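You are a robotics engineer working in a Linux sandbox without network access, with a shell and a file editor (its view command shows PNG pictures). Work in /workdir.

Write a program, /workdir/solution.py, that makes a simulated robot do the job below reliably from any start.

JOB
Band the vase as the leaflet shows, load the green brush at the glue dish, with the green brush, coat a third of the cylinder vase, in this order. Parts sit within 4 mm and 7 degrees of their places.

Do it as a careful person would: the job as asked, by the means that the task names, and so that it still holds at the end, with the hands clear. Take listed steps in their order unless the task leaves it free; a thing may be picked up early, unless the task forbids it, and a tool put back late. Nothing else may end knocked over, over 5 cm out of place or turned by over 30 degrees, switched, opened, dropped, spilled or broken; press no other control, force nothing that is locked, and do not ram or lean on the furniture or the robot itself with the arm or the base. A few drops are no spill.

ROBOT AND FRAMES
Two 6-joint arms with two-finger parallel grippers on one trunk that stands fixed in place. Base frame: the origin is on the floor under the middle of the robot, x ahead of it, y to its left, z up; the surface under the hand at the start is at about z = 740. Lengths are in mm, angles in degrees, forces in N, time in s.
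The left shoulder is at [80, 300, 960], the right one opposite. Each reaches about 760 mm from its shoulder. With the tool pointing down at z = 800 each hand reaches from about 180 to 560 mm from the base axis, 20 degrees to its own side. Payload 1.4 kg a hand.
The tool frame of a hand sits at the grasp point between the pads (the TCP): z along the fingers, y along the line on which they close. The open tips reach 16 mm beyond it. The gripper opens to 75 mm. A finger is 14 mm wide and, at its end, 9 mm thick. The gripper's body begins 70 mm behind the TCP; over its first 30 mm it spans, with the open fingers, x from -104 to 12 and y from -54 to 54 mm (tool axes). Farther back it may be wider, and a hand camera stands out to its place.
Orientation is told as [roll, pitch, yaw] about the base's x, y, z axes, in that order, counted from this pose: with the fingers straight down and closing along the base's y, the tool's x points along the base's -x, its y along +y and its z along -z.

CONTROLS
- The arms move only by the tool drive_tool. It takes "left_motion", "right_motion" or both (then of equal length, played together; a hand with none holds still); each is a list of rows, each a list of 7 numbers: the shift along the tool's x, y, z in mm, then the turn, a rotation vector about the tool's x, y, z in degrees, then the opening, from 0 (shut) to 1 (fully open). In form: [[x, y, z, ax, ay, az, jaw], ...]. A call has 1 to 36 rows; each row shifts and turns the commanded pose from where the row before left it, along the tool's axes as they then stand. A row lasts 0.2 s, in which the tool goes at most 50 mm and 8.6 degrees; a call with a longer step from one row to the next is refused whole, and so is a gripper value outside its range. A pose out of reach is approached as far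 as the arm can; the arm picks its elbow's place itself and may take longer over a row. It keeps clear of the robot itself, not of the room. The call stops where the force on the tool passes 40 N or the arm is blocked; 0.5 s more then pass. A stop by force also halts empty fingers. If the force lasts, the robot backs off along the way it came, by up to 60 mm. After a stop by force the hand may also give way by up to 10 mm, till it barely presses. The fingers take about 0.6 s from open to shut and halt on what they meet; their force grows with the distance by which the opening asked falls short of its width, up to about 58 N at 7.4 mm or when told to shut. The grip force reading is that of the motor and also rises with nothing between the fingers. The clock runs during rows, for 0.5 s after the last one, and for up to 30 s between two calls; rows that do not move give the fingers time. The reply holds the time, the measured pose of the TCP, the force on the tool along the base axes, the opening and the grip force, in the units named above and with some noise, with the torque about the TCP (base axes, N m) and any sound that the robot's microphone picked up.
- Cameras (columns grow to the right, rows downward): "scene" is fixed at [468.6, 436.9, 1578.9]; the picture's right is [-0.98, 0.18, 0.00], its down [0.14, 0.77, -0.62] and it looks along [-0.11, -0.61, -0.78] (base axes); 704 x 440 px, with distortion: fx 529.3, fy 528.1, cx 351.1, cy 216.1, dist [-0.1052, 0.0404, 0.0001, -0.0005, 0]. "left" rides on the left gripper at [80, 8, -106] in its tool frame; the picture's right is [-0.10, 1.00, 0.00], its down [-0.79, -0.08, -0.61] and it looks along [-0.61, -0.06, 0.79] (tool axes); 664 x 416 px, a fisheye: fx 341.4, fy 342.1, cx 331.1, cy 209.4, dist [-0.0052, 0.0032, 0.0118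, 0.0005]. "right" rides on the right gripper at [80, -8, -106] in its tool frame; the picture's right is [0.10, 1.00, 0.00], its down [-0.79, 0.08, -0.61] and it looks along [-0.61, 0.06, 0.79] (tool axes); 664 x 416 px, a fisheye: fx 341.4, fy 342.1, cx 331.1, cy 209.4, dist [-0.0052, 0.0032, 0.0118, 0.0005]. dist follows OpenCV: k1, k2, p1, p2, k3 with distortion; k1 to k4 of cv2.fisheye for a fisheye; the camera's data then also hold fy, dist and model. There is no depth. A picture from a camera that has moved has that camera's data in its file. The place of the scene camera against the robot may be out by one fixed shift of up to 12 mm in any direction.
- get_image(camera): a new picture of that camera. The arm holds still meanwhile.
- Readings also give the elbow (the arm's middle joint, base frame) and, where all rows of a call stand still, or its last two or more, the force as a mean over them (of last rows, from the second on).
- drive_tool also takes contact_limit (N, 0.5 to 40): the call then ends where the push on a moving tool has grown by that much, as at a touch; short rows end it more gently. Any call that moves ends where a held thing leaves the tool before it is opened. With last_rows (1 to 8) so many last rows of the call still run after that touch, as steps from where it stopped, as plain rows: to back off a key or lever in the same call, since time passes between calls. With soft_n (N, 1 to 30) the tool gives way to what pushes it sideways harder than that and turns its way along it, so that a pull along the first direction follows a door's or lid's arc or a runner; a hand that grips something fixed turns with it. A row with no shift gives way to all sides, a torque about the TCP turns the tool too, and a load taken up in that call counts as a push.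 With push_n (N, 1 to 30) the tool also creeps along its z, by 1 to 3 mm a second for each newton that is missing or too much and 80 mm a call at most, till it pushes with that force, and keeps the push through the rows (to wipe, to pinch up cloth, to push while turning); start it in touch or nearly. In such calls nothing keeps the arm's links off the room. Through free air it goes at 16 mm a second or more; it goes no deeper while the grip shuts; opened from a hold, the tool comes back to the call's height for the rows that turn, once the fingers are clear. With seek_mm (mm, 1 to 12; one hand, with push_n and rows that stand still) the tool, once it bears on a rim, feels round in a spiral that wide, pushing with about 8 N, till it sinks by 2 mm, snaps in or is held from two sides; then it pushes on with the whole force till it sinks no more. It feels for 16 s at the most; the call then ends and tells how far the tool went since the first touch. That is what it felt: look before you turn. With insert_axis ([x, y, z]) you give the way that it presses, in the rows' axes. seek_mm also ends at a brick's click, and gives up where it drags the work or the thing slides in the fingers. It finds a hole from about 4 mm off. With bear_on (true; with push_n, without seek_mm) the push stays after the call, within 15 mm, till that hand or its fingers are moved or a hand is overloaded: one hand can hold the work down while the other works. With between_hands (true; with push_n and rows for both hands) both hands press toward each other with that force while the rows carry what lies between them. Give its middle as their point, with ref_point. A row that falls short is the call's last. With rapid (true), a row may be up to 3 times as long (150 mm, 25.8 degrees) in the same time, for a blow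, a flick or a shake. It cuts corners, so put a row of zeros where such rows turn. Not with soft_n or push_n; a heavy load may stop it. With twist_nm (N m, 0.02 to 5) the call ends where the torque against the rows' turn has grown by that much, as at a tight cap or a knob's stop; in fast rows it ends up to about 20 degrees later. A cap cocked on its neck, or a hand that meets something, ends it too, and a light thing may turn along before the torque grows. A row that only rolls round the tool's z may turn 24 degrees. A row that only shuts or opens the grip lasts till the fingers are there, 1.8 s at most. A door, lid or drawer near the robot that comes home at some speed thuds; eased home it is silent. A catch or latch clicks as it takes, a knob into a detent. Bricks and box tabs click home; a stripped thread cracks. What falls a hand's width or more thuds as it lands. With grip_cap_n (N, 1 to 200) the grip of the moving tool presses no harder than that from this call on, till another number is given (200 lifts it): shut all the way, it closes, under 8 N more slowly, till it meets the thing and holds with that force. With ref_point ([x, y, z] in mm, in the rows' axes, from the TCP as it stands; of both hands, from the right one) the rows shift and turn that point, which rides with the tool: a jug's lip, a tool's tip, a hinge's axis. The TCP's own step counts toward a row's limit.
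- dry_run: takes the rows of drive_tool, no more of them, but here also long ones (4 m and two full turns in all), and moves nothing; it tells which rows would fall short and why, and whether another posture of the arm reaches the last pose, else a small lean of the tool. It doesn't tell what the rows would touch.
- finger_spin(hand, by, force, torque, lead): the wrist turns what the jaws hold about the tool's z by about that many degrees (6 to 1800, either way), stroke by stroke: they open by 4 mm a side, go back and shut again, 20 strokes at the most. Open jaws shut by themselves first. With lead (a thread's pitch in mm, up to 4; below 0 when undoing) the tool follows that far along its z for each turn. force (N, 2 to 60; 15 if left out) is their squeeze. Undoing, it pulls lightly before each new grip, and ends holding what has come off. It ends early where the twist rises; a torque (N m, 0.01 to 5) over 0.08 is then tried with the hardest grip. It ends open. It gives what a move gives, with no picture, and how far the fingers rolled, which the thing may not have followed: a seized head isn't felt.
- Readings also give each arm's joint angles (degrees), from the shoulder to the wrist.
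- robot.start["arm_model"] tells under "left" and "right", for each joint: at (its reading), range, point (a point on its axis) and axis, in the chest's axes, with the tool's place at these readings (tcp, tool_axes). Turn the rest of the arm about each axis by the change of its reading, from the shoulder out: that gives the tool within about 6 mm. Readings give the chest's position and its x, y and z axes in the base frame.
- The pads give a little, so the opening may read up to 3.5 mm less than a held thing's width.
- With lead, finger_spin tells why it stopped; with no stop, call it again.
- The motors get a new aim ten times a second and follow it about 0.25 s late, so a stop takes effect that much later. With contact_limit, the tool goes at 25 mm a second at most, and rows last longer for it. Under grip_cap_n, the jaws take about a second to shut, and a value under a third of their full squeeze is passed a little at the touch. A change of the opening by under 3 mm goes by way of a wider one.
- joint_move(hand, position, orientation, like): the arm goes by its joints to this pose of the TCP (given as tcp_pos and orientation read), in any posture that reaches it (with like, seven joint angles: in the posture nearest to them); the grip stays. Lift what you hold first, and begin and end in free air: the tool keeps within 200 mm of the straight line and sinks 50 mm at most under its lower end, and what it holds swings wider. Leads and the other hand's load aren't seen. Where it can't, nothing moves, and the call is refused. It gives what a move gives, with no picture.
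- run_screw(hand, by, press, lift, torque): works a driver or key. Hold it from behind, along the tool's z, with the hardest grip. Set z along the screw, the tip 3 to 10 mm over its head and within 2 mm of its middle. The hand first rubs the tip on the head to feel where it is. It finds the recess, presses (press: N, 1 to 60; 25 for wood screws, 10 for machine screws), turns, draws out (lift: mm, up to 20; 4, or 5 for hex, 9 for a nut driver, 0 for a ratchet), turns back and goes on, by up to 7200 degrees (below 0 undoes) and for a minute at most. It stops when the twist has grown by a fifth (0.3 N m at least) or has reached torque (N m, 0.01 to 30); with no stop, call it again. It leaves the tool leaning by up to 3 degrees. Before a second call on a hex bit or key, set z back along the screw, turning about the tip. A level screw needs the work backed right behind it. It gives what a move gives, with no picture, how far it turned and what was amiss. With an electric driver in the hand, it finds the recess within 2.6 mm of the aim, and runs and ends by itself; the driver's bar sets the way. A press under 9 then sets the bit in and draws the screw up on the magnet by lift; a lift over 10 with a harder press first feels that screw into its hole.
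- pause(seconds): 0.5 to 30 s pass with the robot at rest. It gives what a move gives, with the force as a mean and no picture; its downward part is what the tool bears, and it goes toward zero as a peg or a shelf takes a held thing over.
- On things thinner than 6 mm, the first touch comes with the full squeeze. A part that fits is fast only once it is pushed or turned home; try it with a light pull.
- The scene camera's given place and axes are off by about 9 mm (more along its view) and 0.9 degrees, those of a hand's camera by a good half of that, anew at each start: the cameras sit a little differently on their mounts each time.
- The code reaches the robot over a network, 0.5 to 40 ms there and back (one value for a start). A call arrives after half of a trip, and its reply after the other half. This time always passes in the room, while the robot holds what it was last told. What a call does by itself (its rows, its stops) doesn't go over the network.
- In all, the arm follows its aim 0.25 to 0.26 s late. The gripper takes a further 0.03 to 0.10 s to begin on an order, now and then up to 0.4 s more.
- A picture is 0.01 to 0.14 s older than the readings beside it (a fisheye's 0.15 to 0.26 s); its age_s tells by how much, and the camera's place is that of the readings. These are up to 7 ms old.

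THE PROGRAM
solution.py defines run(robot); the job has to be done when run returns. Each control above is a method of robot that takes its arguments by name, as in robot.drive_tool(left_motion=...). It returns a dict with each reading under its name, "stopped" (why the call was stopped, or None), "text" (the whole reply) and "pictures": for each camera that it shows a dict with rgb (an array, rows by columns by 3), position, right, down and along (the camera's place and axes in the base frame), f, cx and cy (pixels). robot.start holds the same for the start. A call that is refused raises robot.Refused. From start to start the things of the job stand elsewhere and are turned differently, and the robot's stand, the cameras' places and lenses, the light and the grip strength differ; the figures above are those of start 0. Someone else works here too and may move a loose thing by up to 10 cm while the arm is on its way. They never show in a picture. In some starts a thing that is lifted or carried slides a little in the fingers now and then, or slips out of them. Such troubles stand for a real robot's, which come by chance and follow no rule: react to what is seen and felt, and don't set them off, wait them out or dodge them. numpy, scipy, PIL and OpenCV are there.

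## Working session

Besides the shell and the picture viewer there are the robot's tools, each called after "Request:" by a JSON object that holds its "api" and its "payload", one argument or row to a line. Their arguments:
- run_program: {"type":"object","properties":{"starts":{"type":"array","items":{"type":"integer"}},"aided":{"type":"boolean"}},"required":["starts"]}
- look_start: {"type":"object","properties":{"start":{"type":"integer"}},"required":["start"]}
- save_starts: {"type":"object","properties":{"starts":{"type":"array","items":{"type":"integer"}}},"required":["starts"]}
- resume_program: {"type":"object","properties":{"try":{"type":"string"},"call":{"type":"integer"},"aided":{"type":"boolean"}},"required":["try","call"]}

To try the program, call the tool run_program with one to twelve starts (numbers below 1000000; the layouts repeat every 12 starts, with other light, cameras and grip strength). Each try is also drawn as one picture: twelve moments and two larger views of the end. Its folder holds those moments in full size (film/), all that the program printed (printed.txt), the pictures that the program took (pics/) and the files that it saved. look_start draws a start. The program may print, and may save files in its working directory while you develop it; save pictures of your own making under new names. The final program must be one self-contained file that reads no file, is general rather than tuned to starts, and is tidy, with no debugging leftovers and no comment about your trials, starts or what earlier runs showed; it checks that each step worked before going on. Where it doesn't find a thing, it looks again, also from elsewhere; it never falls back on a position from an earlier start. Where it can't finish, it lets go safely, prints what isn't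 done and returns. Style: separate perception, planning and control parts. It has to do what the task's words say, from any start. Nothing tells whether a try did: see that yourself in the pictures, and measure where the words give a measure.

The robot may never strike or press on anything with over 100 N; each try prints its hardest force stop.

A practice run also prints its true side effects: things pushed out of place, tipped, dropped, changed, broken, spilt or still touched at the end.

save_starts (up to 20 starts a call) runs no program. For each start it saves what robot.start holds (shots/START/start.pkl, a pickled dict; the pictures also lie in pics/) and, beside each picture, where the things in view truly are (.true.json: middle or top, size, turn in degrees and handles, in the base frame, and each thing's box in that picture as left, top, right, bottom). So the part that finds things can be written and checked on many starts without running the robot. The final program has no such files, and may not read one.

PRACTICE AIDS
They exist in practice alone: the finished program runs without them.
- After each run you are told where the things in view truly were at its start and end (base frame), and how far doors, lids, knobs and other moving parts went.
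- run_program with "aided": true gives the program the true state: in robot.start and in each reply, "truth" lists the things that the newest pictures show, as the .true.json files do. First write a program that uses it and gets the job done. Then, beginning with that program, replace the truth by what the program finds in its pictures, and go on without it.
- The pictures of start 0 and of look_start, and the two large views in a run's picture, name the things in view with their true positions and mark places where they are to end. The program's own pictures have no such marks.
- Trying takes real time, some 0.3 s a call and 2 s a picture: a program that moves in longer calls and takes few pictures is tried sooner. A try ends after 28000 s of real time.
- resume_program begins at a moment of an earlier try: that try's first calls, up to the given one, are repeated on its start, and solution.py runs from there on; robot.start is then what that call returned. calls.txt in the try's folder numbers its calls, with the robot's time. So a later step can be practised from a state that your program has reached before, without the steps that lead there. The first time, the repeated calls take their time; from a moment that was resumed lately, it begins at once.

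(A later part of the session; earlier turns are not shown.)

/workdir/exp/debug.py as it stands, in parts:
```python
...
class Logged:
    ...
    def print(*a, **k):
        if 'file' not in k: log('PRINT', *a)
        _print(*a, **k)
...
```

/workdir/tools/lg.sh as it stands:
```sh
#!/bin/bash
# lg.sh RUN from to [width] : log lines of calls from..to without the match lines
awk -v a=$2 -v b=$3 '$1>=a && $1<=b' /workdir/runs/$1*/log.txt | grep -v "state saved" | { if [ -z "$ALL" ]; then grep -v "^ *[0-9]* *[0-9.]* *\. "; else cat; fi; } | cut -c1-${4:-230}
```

```bash
cd /workdir; tools/lg.sh 038_start86 440 565 210 | grep -v "RAW\|not matched\|   search\|grip Arm\|> withdraw\|> back_out"
```

```text
 440  934.8   go right <275.0,-320.0,985.0 t0.0 y180> = None err [-0.06  1.22  1.98  0.11  0.04 -0.17] q [ -5.  -3. 107.  77.  89.  -8.]
 441  934.8   look left V130 glas:[525.0, -75.0, 780.0]t0 cyli:[526.0, -76.0, 870.0]t0 gree:[456.0, -182.0, 839.0]t13
 441  934.8   in_hand (V130) brush <408.9,-138.1,850.9 t78.1 y-149> <-16.4,0.0,60.9 t90.0 y-180> (1.50 1.00 0.00 1.50 3.00 2.00) = <-19.3,-0.5,61.0 t85.8 y-174>
 441  934.8  hand_over = True
 441  934.8 > check_load
 441  934.8  > examine
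 442  939.9   go left <413.7,130.5,926.3 t54.8 y-167> = None err [-2.57 -0.12 -3.14 -0.13  0.36  0.2 ] q [-18.  -3. 139. -11. 104. -28.]
 443  939.9   look left V131 glas:[525.0, -75.0, 780.0]t0 cyli:[526.0, -76.0, 870.0]t0 gree:[466.0, 100.0, 896.0]t61
 443  939.9   in_hand (V131) brush <411.1,130.3,923.1 t54.5 y-167> <-19.3,-0.5,61.0 t85.8 y-174> (1.50 1.00 0.00 1.50 3.00 2.00) = <-17.4,-0.2,61.1 t89.5 y-177>
 445  944.3   look right V132
 445  944.3   in_hand (V132) brush <411.4,130.2,923.6 t54.6 y-167> <-17.4,-0.2,61.1 t89.5 y-177> (3.00 0.30 5.00 0.30 4.00 1.00) = <-19.9,0.2,62.9 t89.7 y-178> cpu1.2
 445  944.3   bristle_tint = -0.02
 446  949.3   go right <275.0,-320.0,985.0 t0.0 y180> = None err [ 1.09 -1.27 -0.2  -0.08 -0.07  0.03] q [ -5.  -3. 107.  76.  89.  -8.]
 447  949.3   look left V133 glas:[525.0, -75.0, 780.0]t0 cyli:[526.0, -76.0, 870.0]t0 gree:[467.0, 100.0, 897.0]t61
 447  949.3   in_hand (V133) brush <411.7,130.3,924.0 t54.7 y-166> <-19.9,0.2,62.9 t89.7 y-178> (1.50 1.00 0.00 1.50 3.00 2.00) = <-17.8,-0.4,63.0 t89.3 y-176>
 447  949.3  examine = -0.02
 447  949.3  refill Coat -0.02 = True {share:0.34 sweeps:2 harder:0.00 to_do:(126.00 150.00 162.00 174.00 186.00 198.00 210.00 222.00) unreckoned:() strokes_left:10 dipped:False dry:-0.90 full:-0.02 spent:-0.08
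 447  949.3 > brush_stripe
 448  954.3  go left <334.2,-77.9,1058.9 t38.9 y-135> = None err [-2.92  0.65  1.19 -0.45  0.75  0.03] q [ -62.   27.   56.   76.   56. -100.]
 449  954.3  look left V134 glas:[525.0, -75.0, 780.0]t0 cyli:[526.0, -76.0, 870.0]t0 gree:[380.0, -66.0, 1017.0]t67
 449  954.3  confirm (V134) vase [4.  4.  3.  0.5 0.5 0. ] = True <528.1,-73.4,798.0 t1.2 y0>
 449  954.3  in_hand (V134) brush <331.3,-77.2,1060.1 t38.1 y-135> <-17.8,-0.4,63.0 t89.3 y-176> (1.50 1.00 0.00 1.50 3.00 2.00) = <-18.2,-0.4,62.9 t89.4 y-176>
 450  957.7  slide left (<377.5,-76.9,1028.8 t38.6 y-134> <388.0,-87.2,1029.2 t38.6 y-134>) 40 = None err [-3.21  2.99 -0.25  0.36  0.95 -0.24] q [-56.  34.  53.  69.  58. -94.]
 451  959.0  slide left (<388.9,-89.5,1030.4 t38.6 y-134>) 40 = None err [-0.49  1.3   0.06 -0.01  0.4  -0.03] q [-56.  35.  51.  70.  58. -94.]
 451  959.0  PRESS 126.00 -36 42 120.00 sunk 5.16 z 120.46 az 134.74
 452  962.2  slide left (<387.7,-90.9,953.0 t38.6 y-134>) 40 = None err [-2.48  4.18 -3.02  1.33  0.74  0.38] q [-57.  33.  73.  52.  57. -95.]
 452  962.2  PRESS 126.00 -36 42 42.00 sunk -0.11 z 39.87 az 133.29
 453  964.7  slide left (<375.9,-77.1,950.8 t38.6 y-134> <337.2,-77.9,980.9 t38.6 y-134>) 70 = None err [-0.41  0.14 -2.34  0.28  0.27  0.16] q [ -62.   24.   79.   56.   56. -100.]
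 453  964.7 > brush_stripe
 455  972.3  go left <515.9,161.8,979.0 t61.4 y70> = None err [ 2.55  2.06 -0.94  0.29 -1.09  0.35] q [ -2.  42.  59.  77. 151.  95.]
 456  972.3  look left V135 glas:[525.0, -76.0, 780.0]t0 cyli:[526.0, -75.0, 870.0]t0 gree:[512.0, 94.0, 962.0]t96
 456  972.3  confirm (V135) vase [4.  4.  3.  0.5 0.5 0. ] = True <528.0,-68.3,799.6 t0.7 y0>
 456  972.3  in_hand (V135) brush <518.5,163.9,978.1 t61.1 y68> <-18.2,-0.4,62.9 t89.4 y-176> (1.50 1.00 0.00 1.50 3.00 2.00) = <-15.3,-0.1,63.4 t89.8 y-177>
 457  976.0  slide left (<514.4,117.2,967.8 t62.8 y70> <525.8,107.9,968.0 t62.8 y70>) 40 = None err [-2.03  2.37 -0.78  0.05  0.42  0.43] q [ -8.  43.  61.  65. 152.  81.]
 457  976.0  PRESS 150.00 36 18 120.00 sunk 2.24 z 119.35 az 139.02
 458  979.2  slide left (<530.0,108.1,890.8 t62.8 y70>) 40 = None err [-5.41  1.38 -0.86 -0.35  0.77  0.19] q [ -8.  46.  73.  50. 153.  82.]
 458  979.2  PRESS 150.00 36 18 42.00 sunk 2.84 z 43.33 az 141.25
 459  981.8  slide left (<515.0,117.8,889.8 t62.8 y70> <512.5,165.7,903.7 t62.8 y70>) 70 = None err [-0.87  1.84  1.07 -0.25 -0.07  0.36] q [ -1.  45.  72.  66. 153.  97.]
 459  981.8 > take_brush
 459  981.8  > pass_to_helper (<403.0,-83.8,771.0 t0.0 y-89> <403.0,-83.8,771.0 t0.0 y91> <485.2,-199.3,753.4 t0.0 y0> <485.2,-199.3,753.4 t0.0 y180> <485.8,-234.3,753.4 t0.0 y0> <485.8,-234.3,753.4 t0.0 y30> <
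 459  981.8   cross_grasps = (Grasp(right tilt5 [ 1.99 -0.    3.83] off60 open34) Grasp(right tilt8 [1.98 0.   4.28] off60 open34) Grasp(right tilt5 [ 1.99 -0.    3.83] off60 open25))
 459  981.8   > hand_over left (Grasp(right tilt5 [ 1.99 -0.    3.83] off60 open34) Grasp(right tilt8 [1.98 0.   4.28] off60 open34) Grasp(right tilt5 [ 1.99 -0.    3.83] off60 open25))
 459  981.8    plan_handover = (<467.6,94.5,887.1 t62.9 y-62> Grasp(right tilt5 [ 1.99 -0.    3.83] off60 open34)) cpu8.6
 460  995.8    go left <439.6,140.6,923.7 t45.0 y162> = None err [-0.59  0.92 -1.7  -0.11 -0.22 -0.1 ] q [-10.  18. 105.  28. 128.   4.]
 460  995.8 PRINT Setback in 'take the brush': the brush has slipped out of the fingers.
 460  995.8 > recover
 463  998.7 > locate
 465 1001.8  look left V136
 466 1004.9  go left <275.0,320.0,985.0 t0.0 y180> = None err [-3.12  0.43  0.13  0.46  0.72 -0.42] q [  4.  -4. 108.  75.  89.  -0.]
 468 1008.4  look right V137
 469 1012.2  go right <275.0,-320.0,985.0 t0.0 y180> = None err [-1.57 -1.61  1.23 -0.49 -0.07 -0.07] q [ -5.  -3. 107.  76.  89.  -8.]
 470 1012.2  look scene V138
 470 1012.2   confirm (V136 V137 V138) brush = True <426.5,106.1,754.9 t43.6 y-57>
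 470 1012.2  find (V136 V137 V138) (brush) = None {leaflet:<693.6,24.6,740.0 t0.0 y-86> glue dish:<500.0,260.6,738.5 t0.4 y72> pedestal:<528.4,-67.9,749.6 t0.7 y0> vase:<528.0,-68.3,799.6 t0.7 y0> wide band:<52
 470 1012.2 > take_brush
 470 1012.2  > pick_up_brush
 472 1020.9   look left V139
 472 1020.9   confirm (V139) brush None = True <427.4,105.4,753.9 t43.1 y-58>
 472 1020.9   cross_grasps = (Grasp(right tilt58 [ 25.32   0.   -20.16] off60 open34) Grasp(right tilt52 [15.32  0.   -5.45] off60 open25) Grasp(right tilt52 [18.73 -6.    0.46] off60 open25) Grasp(right tilt44
 472 1020.9   plan_handover = None cpu2.7
 472 1020.9   plan_handover = None cpu3.5
 472 1020.9   plan_handover = None cpu3.1
 472 1020.9   plan_handover = (<502.3,-143.4,882.8 t86.0 y-22> Grasp(left tilt90 [-13.77   0.    61.06] off70 open40)) cpu3.8
 473 1039.3   go left <275.0,320.0,985.0 t0.0 y180> = None err [-2.5   0.49  0.47  0.26  0.49 -0.23] q [  4.  -4. 108.  75.  89.  -0.]
 473 1039.3   > take brush Grasp(right tilt44 [ 9.21  6.   10.3 ] off60 open25)
 473 1039.3    > close_on brush Grasp(right tilt44 [ 9.21  6.   10.3 ] off60 open25)
 475 1045.9     go right <432.5,86.3,822.2 t8.0 y122> = None err [-1.21 -3.25 -9.47 -0.86  0.85 -0.02] q [39. 72. 30. 78. 80. 93.] cpu1.0
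 476 1045.9     look right V140
 476 1045.9     confirm (V140) brush None = True <423.6,104.4,750.9 t42.3 y-57>
 477 1047.7     slide right <427.7,88.2,792.3 t8.9 y123> 60 = None err [-0.13  0.98 -0.09 -0.   -0.15 -0.13] q [39. 71. 37. 71. 79. 93.]
 478 1047.7     look right V141
 478 1047.7     confirm (V141) brush None = True <426.7,105.6,756.0 t42.0 y-57>
 479 1049.8     slide right <427.5,93.4,764.8 t9.3 y122> 40 True = None err [ 4.9   4.69  8.01  1.18 -1.23 -0.2 ] q [40. 74. 37. 67. 79. 94.]
 480 1051.6     slide right <427.5,93.4,764.8 t9.3 y122> 20 False = None err [-0.34  1.1   4.04  0.38  0.05 -0.19] q [40. 74. 38. 68. 79. 94.]
 482 1054.7    slide right <427.4,94.7,803.8 t9.6 y122> = None err [-1.37 -0.83 -2.41 -0.34  0.45 -0.04] q [40. 72. 33. 74. 79. 94.]
 483 1054.7    look right V142 glas:[525.0, -76.0, 780.0]t0 cyli:[526.0, -76.0, 870.0]t0 gree:[418.0, 99.0, 786.0]t125
 483 1054.7    in_hand (V142) brush <426.0,93.9,801.4 t9.6 y122> <7.3,0.0,14.2 t43.7 y180> (2.50 1.00 2.50 1.50 4.00 1.50) = <7.4,0.6,13.6 t43.9 y-180>
 483 1054.7  > hand_over right (Grasp(left tilt90 [-13.77   0.    61.06] off70 open40) Grasp(left tilt90 [-13.77   0.    61.06] off70 open40))
 483 1054.7   plan_handover = (<502.3,-143.4,882.8 t86.0 y-22> Grasp(left tilt90 [-13.77   0.    61.06] off70 open40)) cpu4.4
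 484 1069.4   go right <508.7,-155.5,890.1 t45.7 y165> = None err [-2.53  1.17 -0.38  0.43  0.47 -0.01] q [ 1. 53. 64. 60. 43. 21.] cpu3.3
 485 1069.4   look right V143 glas:[525.0, -76.0, 780.0]t0 cyli:[526.0, -76.0, 870.0]t0 gree:[495.0, -144.0, 880.0]t80
 485 1069.4   in_hand (V143) brush <506.2,-154.3,889.7 t46.1 y165> <7.4,0.6,13.6 t43.9 y-180> (2.50 1.00 2.50 1.50 4.00 1.50) = <9.6,0.7,9.8 t43.3 y-180>
 485 1069.4   > close_on brush Grasp(left tilt90 [-13.77   0.    61.06] off70 open40) arr(6, 6)
 487 1076.2    go left <377.2,-102.1,918.5 t69.6 y170> = None err [ 2.59 -2.07 -1.61  0.5   0.05  0.02] q [-63.  24. 116. -25.  50. -28.] cpu1.0
 488 1076.2    look left V144
 488 1076.2    confirm (V144) brush arr(6, 6) = False None
 488 1076.2 PRINT Setback in 'take the brush': the brush is not where it was.
 488 1076.2 > recover
 491 1080.8 > take_brush
 491 1080.8  > hand_over right (Grasp(left tilt90 [-13.77   0.    61.06] off70 open40) Grasp(left tilt90 [-13.77   0.    61.06] off70 open40))
 491 1080.8   plan_handover = (<493.2,174.5,856.8 t89.0 y-46> Grasp(left tilt90 [-13.77   0.    61.06] off70 open40)) cpu5.7
 492 1090.7   go left <275.0,320.0,985.0 t0.0 y180> = None err [-2.84 -0.97  2.4  -0.25 -0.45  0.27] q [  4.  -4. 108.  75.  90.  -1.]
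 493 1097.4   go right <496.2,161.3,859.3 t51.9 y138> = None err [ 0.32  0.27 -2.14 -0.47  0.18  0.14] q [38. 55. 76. -1. 68. 95.] cpu1.2
 494 1097.4   look right V145 glas:[525.0, -76.0, 780.0]t0 cyli:[526.0, -76.0, 870.0]t0 gree:[493.0, 173.0, 848.0]t81
 494 1097.4   in_hand (V145) brush <496.5,161.6,857.1 t51.4 y138> <9.6,0.7,9.8 t43.3 y-180> (2.50 1.00 2.50 1.50 4.00 1.50) = <1.1,0.4,11.6 t46.1 y178> cpu2.1
 494 1097.4   > close_on brush Grasp(left tilt90 [-13.77   0.    61.06] off70 open40) arr(6, 6)
 496 1104.7    go left <398.8,217.9,920.5 t52.0 y141> = None err [-0.   -0.09  2.09  0.14 -0.49  0.3 ] q [-12. -14. 145.  -5.  99.  12.]
 497 1104.7    look left V146
 497 1104.7    confirm (V146) brush arr(6, 6) = False None
 497 1104.7 PRINT Setback in 'take the brush': the brush is not where it was.
 497 1104.7 > recover
 500 1109.9 > put_away
 500 1109.9  > put_brush_back
 500 1109.9   > lay_brush (<403.7,-84.4,771.9 t2.0 y-89> <403.0,-83.8,771.0 t0.0 y-89> <403.0,-83.8,771.0 t0.0 y91> <485.2,-199.3,753.4 t0.0 y0> <485.2,-199.3,753.4 t0.0 y180> <485.8,-234.3,753.4 t0.0 y0> <485.
 500 1109.9    plan_laying = <403.0,-83.8,771.0 t0.0 y91>
 501 1114.3    go left <275.0,320.0,985.0 t0.0 y180> = None err [-1.76 -0.37  0.94 -0.53 -0.45  0.37] q [  4.  -4. 108.  74.  90.  -1.]
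 502 1120.5    go right <403.2,-86.2,817.4 t17.3 y-90> = None err [-1.04  2.24  1.41  0.7   0.21 -0.21] q [ 31.  32. 100.  37.  73. -60.]
 503 1120.5    look right V147
 503 1120.5    in_hand (V147) brush <402.0,-84.0,818.9 t18.0 y-91> <1.1,0.4,11.6 t46.1 y178> (2.50 1.00 2.50 1.50 4.00 1.50) = <0.5,1.2,10.1 t46.1 y178>
 504 1123.3    slide right <404.0,-86.2,779.8 t16.4 y-90> 30 = None err [-1.52  8.96 10.4   1.5  -0.31  0.33] q [ 32.  36. 102.  31.  74. -59.]
 504 1123.3    > release right
 507 1127.0    look right V148
 507 1127.0    confirm (V148) brush None = True <400.3,-85.4,777.9 t37.6 y90>
 507 1127.0 > take_brush
 507 1127.0  > pick_up_brush
 508 1131.5   go right <275.0,-320.0,985.0 t0.0 y180> = None err [-2.26  0.44 -0.24 -0.05  0.28  0.1 ] q [ -5.  -3. 107.  76.  89.  -8.]
 510 1134.5   look right V149
 510 1134.5   confirm (V149) brush None = True <399.9,-81.0,776.5 t28.5 y89>
 510 1134.5   cross_grasps = (Grasp(right tilt29 [-1.99  0.    4.22] off60 open34) Grasp(right tilt29 [-1.99  0.    3.77] off60 open34) Grasp(right tilt50 [ 7.28  0.   -2.85] off60 open34) Grasp(right tilt29 [9
 510 1134.5   plan_handover = (<493.2,174.5,856.8 t89.0 y-46> Grasp(left tilt90 [-13.77   0.    61.06] off70 open40)) cpu5.9
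 510 1134.5   > take brush Grasp(right tilt29 [-1.99  0.    4.22] off60 open34)
 510 1134.5    > close_on brush Grasp(right tilt29 [-1.99  0.    4.22] off60 open34)
 512 1146.4     go right <399.8,-88.6,840.3 t5.0 y-91> = None err [ 0.13 -0.5   0.75 -0.19 -0.17 -0.2 ] q [ 35.  36.  89.  52.  84. -57.]
 513 1146.4     look right V150
 513 1146.4     confirm (V150) brush None = True <400.4,-83.5,779.2 t25.5 y90>
 514 1148.5     slide right <398.5,-88.6,816.1 t5.7 y-90> 60 = None err [-2.46 -2.96 -1.88 -0.36  0.52  0.06] q [ 36.  36.  96.  43.  86. -58.]
 515 1148.5     look right V151
 515 1148.5     confirm (V151) brush None = True <400.3,-84.1,779.1 t24.1 y90>
 516 1150.7     slide right <400.0,-86.5,783.2 t6.5 y-89> 40 True = None err [ 1.17  1.48  1.14  0.14 -0.33  0.06] q [ 37.  39.  98.  35.  87. -56.]
 518 1153.8    slide right <401.2,-85.3,819.3 t6.7 y-89> = None err [ 1.88  0.45  0.16  0.16 -0.24  0.04] q [ 37.  35.  95.  42.  87. -57.]
 519 1153.8    look right V152 glas:[525.0, -76.0, 780.0]t0 cyli:[526.0, -76.0, 870.0]t0 gree:[402.0, -81.0, 807.0]t147
 519 1153.8    in_hand (V152) brush <403.1,-84.8,819.5 t7.0 y-89> <-0.7,0.0,5.2 t29.3 y180> (2.50 1.00 2.50 1.50 4.00 1.50) = <0.5,-0.9,6.5 t30.0 y180>
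 519 1153.8  > hand_over right (Grasp(left tilt90 [-13.77   0.    61.06] off70 open40) Grasp(left tilt90 [-13.77   0.    61.06] off70 open40))
 519 1153.8   plan_handover = (<493.2,174.5,856.8 t89.0 y-46> Grasp(left tilt90 [-13.77   0.    61.06] off70 open40)) cpu5.7
 520 1166.1   go right <489.7,170.4,860.6 t61.0 y126> = None err [ 1.72 -1.56 -2.86 -0.7  -0.02 -0.24] q [ 44.  50.  93. -25.  91. 101.]
 521 1166.1   look right V153 glas:[525.0, -76.0, 780.0]t0 cyli:[526.0, -76.0, 870.0]t0 gree:[498.0, 168.0, 848.0]t82
 521 1166.1   in_hand (V153) brush <491.4,168.9,857.7 t60.6 y126> <0.5,-0.9,6.5 t30.0 y180> (2.50 1.00 2.50 1.50 4.00 1.50) = <-0.7,-0.2,9.7 t39.0 y178> cpu1.1
 521 1166.1   > close_on brush Grasp(left tilt90 [-13.77   0.    61.06] off70 open40) arr(6, 6)
 523 1172.0    go left <393.2,231.0,908.8 t58.8 y138> = None err [-1.19 -0.11 -4.73  0.44  0.82  0.25] q [ -6. -14. 154. -18. 108.  15.]
 524 1172.0    look left V154
 524 1172.0    confirm (V154) brush arr(6, 6) = False None
 524 1172.0 PRINT Setback in 'take the brush': the brush is not where it was.
 524 1172.0 > recover
 527 1177.2 > take_brush
 527 1177.2  > hand_over right (Grasp(left tilt90 [-13.77   0.    61.06] off70 open40) Grasp(left tilt90 [-13.77   0.    61.06] off70 open40))
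 527 1177.2   plan_handover = (<364.1,-143.7,928.3 t58.2 y-24> Grasp(left tilt90 [-13.77   0.    61.06] off70 open40)) cpu4.6
 528 1185.5   go left <275.0,320.0,985.0 t0.0 y180> = None err [-0.41 -0.68  0.27 -0.54 -0.25  0.36] q [  4.  -4. 108.  74.  90.  -1.]
 529 1189.7   go right <363.9,-146.3,937.7 t19.2 y146> = None err [ 2.68 -0.15  1.67  0.11 -0.87 -0.24] q [12. 17. 99. 60. 69. 45.]
 530 1189.7   look right V155 glas:[525.0, -76.0, 780.0]t0 cyli:[526.0, -76.0, 870.0]t0 gree:[367.0, -148.0, 928.0]t124
 530 1189.7   in_hand (V155) brush <366.6,-146.5,939.3 t19.2 y146> <-0.7,-0.2,9.7 t39.0 y178> (2.50 1.00 2.50 1.50 4.00 1.50) = <-0.6,-0.1,9.9 t39.1 y178>
 530 1189.7   > close_on brush Grasp(left tilt90 [-13.77   0.    61.06] off70 open40) arr(6, 6)
 532 1213.7    go left <263.6,-104.7,1001.7 t61.7 y41> = None err [ 1.49 -4.23 -3.37  0.3   0.16  0.21] q [-85.  21. 106.  17.  35.  88.] cpu16.1
 533 1213.7    look left V156
 533 1213.7    confirm (V156) brush arr(6, 6) = True <367.9,-145.9,934.1 t53.5 y-30>
 535 1216.8    slide left <290.9,-103.6,982.9 t66.9 y42> 60 = None err [-4.88 -1.05 -7.25  1.93  0.5  -0.3 ] q [-81.  19. 120. -11.  39. 102.]
 536 1216.8    look left V157
 536 1216.8    confirm (V157) brush arr(6, 6) = True <369.8,-143.1,925.2 t49.0 y-34>
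 538 1220.4    slide left <323.7,-109.1,950.5 t75.3 y48> 40 True = None err [ -7.53   3.92 -12.56   1.86   1.08   0.96] q [-77.  29. 128. -44.  42. 113.]
 539 1222.3    slide left <323.7,-109.1,950.5 t75.3 y48> 20 False = None err [ -7.73   3.92 -12.55   1.84   0.97   1.03] q [-77.  29. 128. -44.  42. 113.]
 539 1222.3 PRINT Setback in 'take the brush': something holds the left hand back.
 539 1222.3 > recover
 544 1230.5 > take_brush
 544 1230.5  > hand_over right (Grasp(left tilt90 [-13.77   0.    61.06] off70 open40) Grasp(left tilt90 [-13.77   0.    61.06] off70 open40))
 544 1230.5   plan_handover = (<354.6,-80.9,912.6 t86.7 y9> Grasp(left tilt90 [-13.77   0.    61.06] off70 open40)) cpu4.6
 545 1241.4   go left <275.0,320.0,985.0 t0.0 y180> = None err [-5.13 -1.46 -2.7  -0.45  0.29 -0.08] q [  4.  -4. 109.  74.  90.  -1.]
 546 1244.0   go right <354.9,-88.0,919.5 t47.9 y164> = None err [-0.12 -0.57 -0.65 -0.52 -0.25  0.  ] q [ 13.  22. 110.  40.  41.  37.]
 547 1244.0   look right V158 glas:[525.0, -76.0, 780.0]t0 cyli:[526.0, -76.0, 870.0]t0 gree:[358.0, -86.0, 909.0]t98
 547 1244.0   in_hand (V158) brush <354.8,-88.6,918.9 t47.3 y164> <-0.6,-0.1,9.9 t39.1 y178> (2.50 1.00 2.50 1.50 4.00 1.50) = <-16.0,0.1,16.5 t34.5 y178> cpu1.0
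 547 1244.0   > close_on brush Grasp(left tilt90 [-13.77   0.    61.06] off70 open40) arr(6, 6)
 550 1253.7    go left <252.1,-81.6,964.8 t67.3 y24> = None err [ 0.72 -6.52 -2.73 -0.43  0.68  0.26] q [-88.  34.  96.  44.  23.  79.]
 551 1253.7    look left V159
 551 1253.7    confirm (V159) brush arr(6, 6) = False None
 551 1253.7 PRINT Setback in 'take the brush': the brush is not where it was.
 551 1253.7 > recover
 554 1258.2   SHORT time_s: 1258.2 | left hand out of reach, approached as far as the arm can: row 9 (row 9: the arm would meet the robot's body; short by 8.0 mm and 0.0 degrees) | left joints allow a turn abou
 555 1258.9 > put_away
 555 1258.9  > put_brush_back
 555 1258.9   > lay_brush (<403.7,-84.4,771.9 t2.0 y-89> <403.0,-83.8,771.0 t0.0 y-89> <403.0,-83.8,771.0 t0.0 y91> <485.2,-199.3,753.4 t0.0 y0> <485.2,-199.3,753.4 t0.0 y180> <485.8,-234.3,753.4 t0.0 y0> <485.
 555 1258.9    plan_laying = <403.0,-83.8,771.0 t0.0 y91>
 556 1270.0    go left <275.0,320.0,985.0 t0.0 y180> = None err [-1.73  2.32  1.06 -0.28  0.46  0.09] q [  5.  -4. 107.  75.  89.  -0.] cpu3.1
 558 1275.7    go right <402.6,-104.0,816.9 t17.5 y-91> = None err [-21.39   7.42   2.55   1.56   5.25  -1.7 ] q [ 30.  30. 103.  39.  70. -59.]
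 559 1275.7    look right V160
 559 1275.7    in_hand (V160) brush <381.2,-96.6,819.5 t19.3 y-94> <-16.0,0.1,16.5 t34.5 y178> (2.50 1.00 2.50 1.50 4.00 1.50) = <-16.7,0.4,15.0 t34.5 y178>
 560 1278.7    slide right <403.0,-104.2,779.2 t17.7 y-90> 30 = None err [-25.41   9.97   2.91   2.13   6.29  -0.79] q [ 30.  35. 106.  32.  68. -60.]
 560 1278.7    > release right
 563 1282.4    look right V161
 563 1282.4    confirm (V161) brush None = False None
 563 1282.4 PRINT Setback in 'free the hands': the brush is not where it was.
 563 1282.4 > recover
 565 1284.6 > locate
```

```bash
cd /workdir; export OMP_NUM_THREADS=1; python - <<'EOF'
import json, numpy as np
np.set_printoptions(precision=2, suppress=True, linewidth=200)
for l in open('/workdir/runs/038_start86/moves.jsonl'):
    m = json.loads(l)
    if 528 <= m['n'] <= 580: print(m['n'], m['hand'], 'goal', np.array(m['goal']), 'got-goal', np.array(m['got']) - m['goal'], 'cmd-goal', np.array(m['command']) - m['goal'])
EOF
grep "^ 554" runs/038_start86/log.txt | cut -c1-900; python tools/show.py 038_start86 /tmp/a.png 2 85 144:brush 146:brush 154:brush 159:brush 156:brush 157:brush 188:brush 189:brush
```

```text
528 left goal [  3.91  -3.49 107.7   74.48  89.22  -0.67] got-goal [ 0.14 -0.24  0.16 -0.01  0.46 -0.28] cmd-goal [ 0.7   0.7  -1.34  0.64  0.3  -0.01]
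529 right goal [11.95 17.47 99.05 60.7  69.45 45.13] got-goal [-0.24 -0.39 -0.01 -0.5  -0.01 -0.05] cmd-goal [-0.38 -0.48 -0.3   0.09 -0.46 -0.54]
532 left goal [-85.31  19.44 106.88  16.87  34.91  87.71] got-goal [ 0.02  1.39 -1.3   0.37  0.17 -0.01] cmd-goal [ 0.56  1.   -1.43 -0.04  0.82  0.92]
535 left goal [-80.67  18.28 120.62 -12.75  39.28 102.17] got-goal [-0.58  0.71 -0.51  2.14 -0.09 -0.39] cmd-goal [ 0.96 -0.38 -0.14 -0.27  0.78  1.03]
538 left goal [-75.6   28.62 127.74 -46.83  43.74 115.11] got-goal [-1.08  0.59  0.33  2.64 -1.64 -1.84] cmd-goal [ 0.96  0.3  -0.14 -0.27  0.78  1.03]
539 left goal [-75.6   28.62 127.74 -46.83  43.74 115.11] got-goal [-1.12  0.6   0.32  2.47 -1.79 -1.78] cmd-goal [ 0.96 -0.4  -0.75 -0.27  0.78  1.03]
542 left goal [-76.71  20.55 125.61 -33.21  41.9  113.16] got-goal [ 0.07  0.95 -1.04  0.12 -0.02 -0.01] cmd-goal [ 0.96 -0.38 -0.75  0.47  0.78  1.03]
544 right goal [ 6.87 15.64 80.77 80.46 69.83 40.37] got-goal [ 0.34  0.83  0.43 -3.84  1.14  0.25] cmd-goal [-0.32  0.4  -0.81  0.39 -0.5  -0.62]
545 left goal [  3.75  -3.53 107.67  74.5   89.16  -0.9 ] got-goal [ 0.16 -0.88  1.45 -0.21  0.53 -0.09] cmd-goal [ 0.96 -0.76 -0.2   0.44  0.78  0.14]
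546 right goal [ 12.42  22.21 109.93  39.99  40.86  37.71] got-goal [ 0.2  -0.15  0.08 -0.08  0.47 -0.22] cmd-goal [ 0.24  0.42 -0.29 -0.28 -0.55 -0.6 ]
550 left goal [-87.81  32.49  98.65  43.5   22.67  79.  ] got-goal [-0.03  1.5  -2.28  0.8   0.6  -0.29] cmd-goal [ 0.47  0.25 -0.96 -0.16 -0.24  0.98]
556 left goal [  3.75  -3.56 107.69  74.47  89.17  -0.92] got-goal [ 0.85  0.06 -0.26  0.7   0.33  0.42] cmd-goal [ 0.94 -0.32 -0.33  0.59  0.56  0.08]
558 right goal [ 28.81  30.73 103.34  35.58  73.33 -62.12] got-goal [ 0.91 -0.25 -0.14  3.29 -3.49  2.94] cmd-goal [ 0.2   0.56 -0.85 -0.31 -0.17 -0.62]
560 right goal [ 28.7   35.25 106.03  28.31  73.07 -62.28] got-goal [ 0.82 -0.18 -0.29  4.13 -4.62  2.31] cmd-goal [-0.35  0.57 -0.34 -0.31 -0.17 -0.62]
562 right goal [ 25.94  26.11 102.59  42.71  71.28 -65.02] got-goal [-0.2   0.28 -0.32  0.04 -0.41 -0.47] cmd-goal [-0.35 -0.21 -0.82  0.37 -0.72 -0.62]
566 right goal [ -4.99  -3.   107.08  75.97  88.78  -8.03] got-goal [ 0.05 -0.08 -0.12  0.24 -0.18  0.29] cmd-goal [-0.32 -0.22 -0.16  0.39  0.    0.32]
567 left goal [-49.78  31.35  74.27  62.39  90.22  -4.91] got-goal [ 0.06 -0.24 -0.38 -0.5   0.5  -0.18] cmd-goal [ 0.13  0.23 -0.84 -0.47  0.44 -0.25]
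569 left goal [  3.74  -3.56 107.66  74.51  89.15  -0.94] got-goal [ 0.37  0.22 -0.01  0.68 -0.65  0.65] cmd-goal [ 0.48 -0.24 -0.02  0.46 -0.54  0.67]
570 right goal [ 34.95  10.87 105.86  52.89  88.13  -3.53] got-goal [ 0.33  0.39 -0.4  -0.   -0.56  0.66] cmd-goal [ 0.15  0.38 -0.6  -0.35 -0.43  0.27]
572 right goal [ -5.    -2.96 107.02  76.    88.78  -8.04] got-goal [-0.16  0.02  0.01  0.14  0.35 -0.43] cmd-goal [-0.51 -0.36  0.09  0.26  0.36 -0.73]
574 right goal [ 33.07  21.66 101.79  46.1   88.27  -3.05] got-goal [ 0.07 -0.1   0.43 -0.39 -0.39  0.23] cmd-goal [ 0.05  0.22 -0.39 -0.42 -0.31  0.14]
577 right goal [ 31.15  27.08 106.96  31.78  76.11 -43.77] got-goal [-0.18  0.01 -0.2   0.05  0.35 -0.17] cmd-goal [-0.47  0.32 -0.12 -0.25 -0.15 -0.63]
579 right goal [ 32.55  27.63 113.54  20.41  77.58 -42.88] got-goal [ 0.1   0.03 -0.06  0.34  0.05  0.13] cmd-goal [ 0.11  0.32 -0.02 -0.32  0.16  0.11]
 554 1258.2   SHORT time_s: 1258.2 | left hand out of reach, approached as far as the arm can: row 9 (row 9: the arm would meet the robot's body; short by 8.0 mm and 0.0 degrees) | left joints allow a turn about the tool's z of: [0.0, 0.0]
```

View /tmp/a.png

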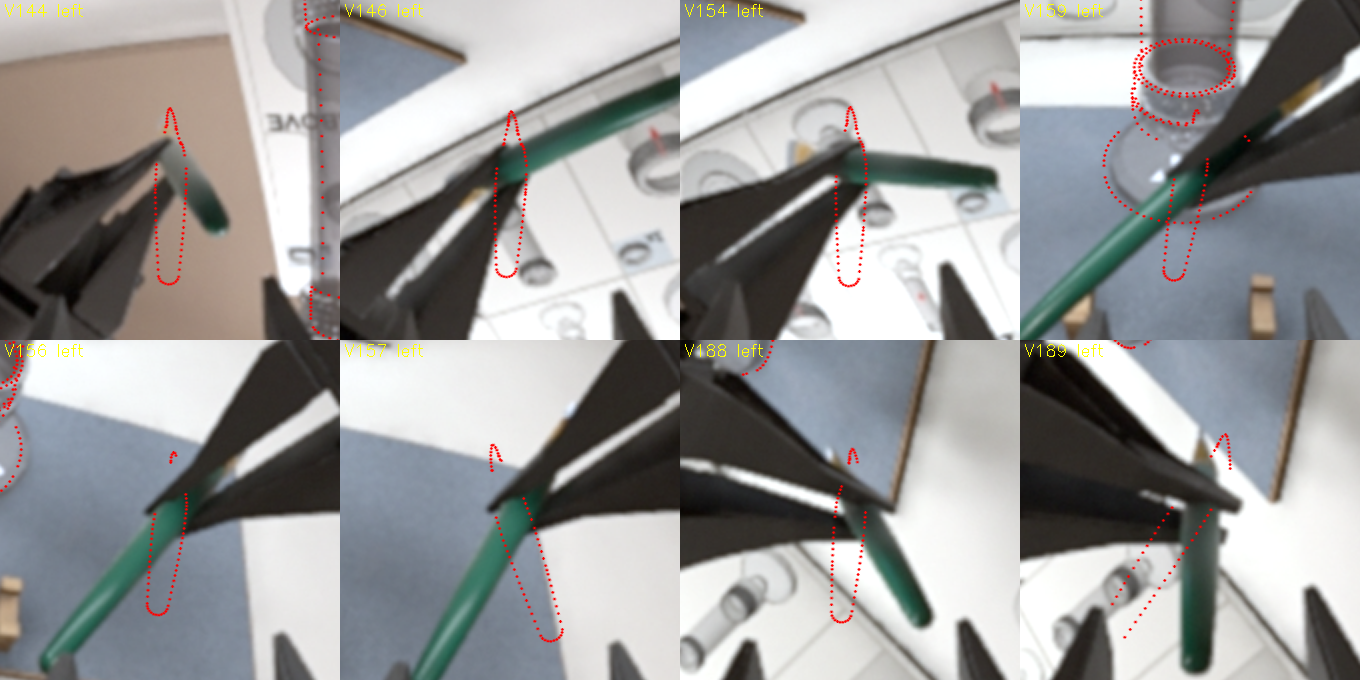

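```bash
cd /workdir; export OMP_NUM_THREADS=1; python tools/show.py 038_start86 /tmp/a.png 1 100 142 143 145 153 155 158; cat tools/t_hand.py | head -50; cat src/54_grasps.py | sed -n 1,60p
```

```text
# t_hand.py RUN [kind] : chains in_hand over a run's own-camera pictures and compares with the truth
import sys; args = sys.argv[1:]; sys.argv = ['x']; __name__ = 'm'; exec(open('/workdir/tools/show.py').read())
run = args[0]; only = args[1] if len(args) > 1 else ''
for line in args[2:]: exec(line)
folder = glob.glob(f'/workdir/runs/{run}*')[0]; shots = pickle.load(open(folder + '/shots.pkl', 'rb'))[0]
import re
log = open(folder + '/log.txt').read(); used = [int(n) for n in re.findall(r' in_hand \(V(\d+)\)', log)]
KEY = {'pedestal': 'pedestal', 'vase': 'cylinder', 'wide band': 'wide', 'lipped band': 'lipped', 'brush': 'green'}
_at = align_thing; LAST = []
def align_thing(*a, **k):
    m = _at(*a, **k); LAST.append(m); return m
chain = {}; off = np.zeros(3)
for n in used:
    s = shots[n]
    hands = [h for h in s['held'] if h == s['cam']] or list(s['held'])
    h = hands[0]; name, H = s['held'][h]
    if only and only not in name: continue
    v = views_of(run, [n])[0]; kind = next(x for x in KINDS if x.name == name); tool = s['tools'][h]
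    T = v.truths; b = pick_truth(T, 'board'); off = np.r_[s['board'][:2, 3] - b['centre'][:2], 0]
    t = next(t for k, t in T.items() if KEY[name] in k and 'leaflet' not in k and 'board' not in k)
    fresh = any(x['name'] == t['name'] for x in s['truth'] or [])
    sc = Scene(); sc.calibration = v.cal; sc.places = {k: p for k, p in v.places.items() if k is not kind}
    if (name, h) not in chain or chain.get('last') != (name, h) or abs(chain['o'] - s['postures'][h]['opening']) > 5: chain[name, h] = H
    chain['o'] = s['postures'][h]['opening']; chain['last'] = (name, h); LAST.clear(); t0 = time.process_time()
    if h == s["cam"]:
        got = sc.in_hand([v], kind, tool, chain[name, h], END_ON_SPREAD if kind is BRUSH and h == 'left' else GRIP_SPREAD)
    else:
        r = sc.from_aside(v, Posture(**s['postures'][h]), kind, chain[name, h], SIDE_VIEW_SPREAD); got = r and r[1]
    t0 = time.process_time() - t0
    if got is not None: chain[name, h] = got
    P = tool @ chain[name, h]; c = local(tool, np.array(t['centre']) + off); m = max(LAST, key=lambda m: m.evidence) if LAST else Match(P)
    roll = heading(chain[name, h][:2, 2]) if kind is BRUSH else 0
    print(f"V{n:<3} {name[:6]:6} {h[0]}{'*' if h != s['cam'] else ' '} {'ok ' if got is not None else 'NO '} true {c.round(0)}{'' if fresh else '?'} now {kind.middle(chain[name, h]).round(0)} was {kind.middle(H).round(0)} tilt {t['tilt']:.0f}/{min(tilt_of(P), 180 - tilt_of(P)):.0f} roll {roll:.0f} open {s['postures'][h]['opening']} first s{LAST[0].support if LAST else 0:.2f} e{LAST[0].evidence if LAST else 0:.0f} best s{m.support:.2f} e{m.evidence:.0f} fits {len(LAST)} {t0:.1f}s")
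# ======================================================================================
# Planning: how to take the parts and where to build
# ======================================================================================

HOVER, LIFT = 22.0, 35.0
FINGER_GRACE = 12.0
SPINS = np.arange(0, 360, 10.0)


@dataclass
class Grasp:
    """How to take a thing: its pose in the tool frame, the range of the fingers' opening on it and their opening before,
    from how far back along them to come, and how the hand's camera may correct that pose."""
    in_hand: np.ndarray
    widths: tuple
    dislike: float = 0.0
    opening: float = FULL_OPENING
    hand: str = ""
    stand_off: float = 60.0
    spread: tuple = GRIP_SPREAD
    for_painting: bool = False

    def holds_at(self, opening):
        return self.widths[0] < opening < self.widths[1]


def hold(tilt, height, in_tool):
    """A round thing's pose in the frame of a tilted tool, where its axis at some height passes a point."""
    return pose(position=in_tool) @ inverse(pose(tool_rotation(0, tilt), height * Z))


def clasps(kind):
    """The ways to hold a round thing across its middle."""
    widths = kind.grip_width - 3.5, kind.grip_width + 3.5
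    if kind is VASE:
        for tilt in (25, 35, 45, 55):
            under_palm = (60 - kind.radius * math.sin(tilt * RAD)) / math.cos(tilt * RAD)
            yield Grasp(hold(tilt, kind.height - under_palm, -2 * X), widths, abs(tilt - 27) / 5)
        for tilt, height in itertools.product((63, 70, 77, 84, 88, 92), (64, 72, 80)):
            yield Grasp(hold(tilt, height, 7 * Z - 2 * X), widths, tilt / 6)
    else:
        for tilt, higher in itertools.product((-15, -5, 5, 15, 25, 35, 45), (0, 3)):
            yield Grasp(hold(tilt, max(kind.height - 1, 19) + higher, -4 * X), widths, abs(tilt - 30) / 4 + higher)


def pinches(band):
    """The ways to hold a band by its wall, upright or leaning outward, which need less room but only serve to move it."""
    for tilt, lean, side in itertools.product((-20, -10, 5, 20), (0, 15), (-1, 1)):
        at_wall = pose(tool_rotation(0, tilt, -side * lean), (0, side * (band.radius - 4), max(22, 21 + tilt / 5) + lean / 7))
        yield Grasp(pose(position=-10 * X) @ inverse(at_wall), (0.6, 13.0), abs(tilt - 10) / 6 + lean / 2, opening=36.0)


def squared(kind, in_hand, grasp):
    """A thing's pose in the tool frame once the closing fingers have pushed it square between them."""
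    def turned(frame):
        axis = frame[:3, 2 if kind.radius else 0]
        return pose(turn(turn_between(axis, axis * (1, 0, 1)))) @ frame
    aside = 0 if kind is BRUSH else turned(grasp.in_hand)[1, 3]
    return shifted(turned(in_hand), (aside - turned(in_hand)[1, 3]) * Y)
```

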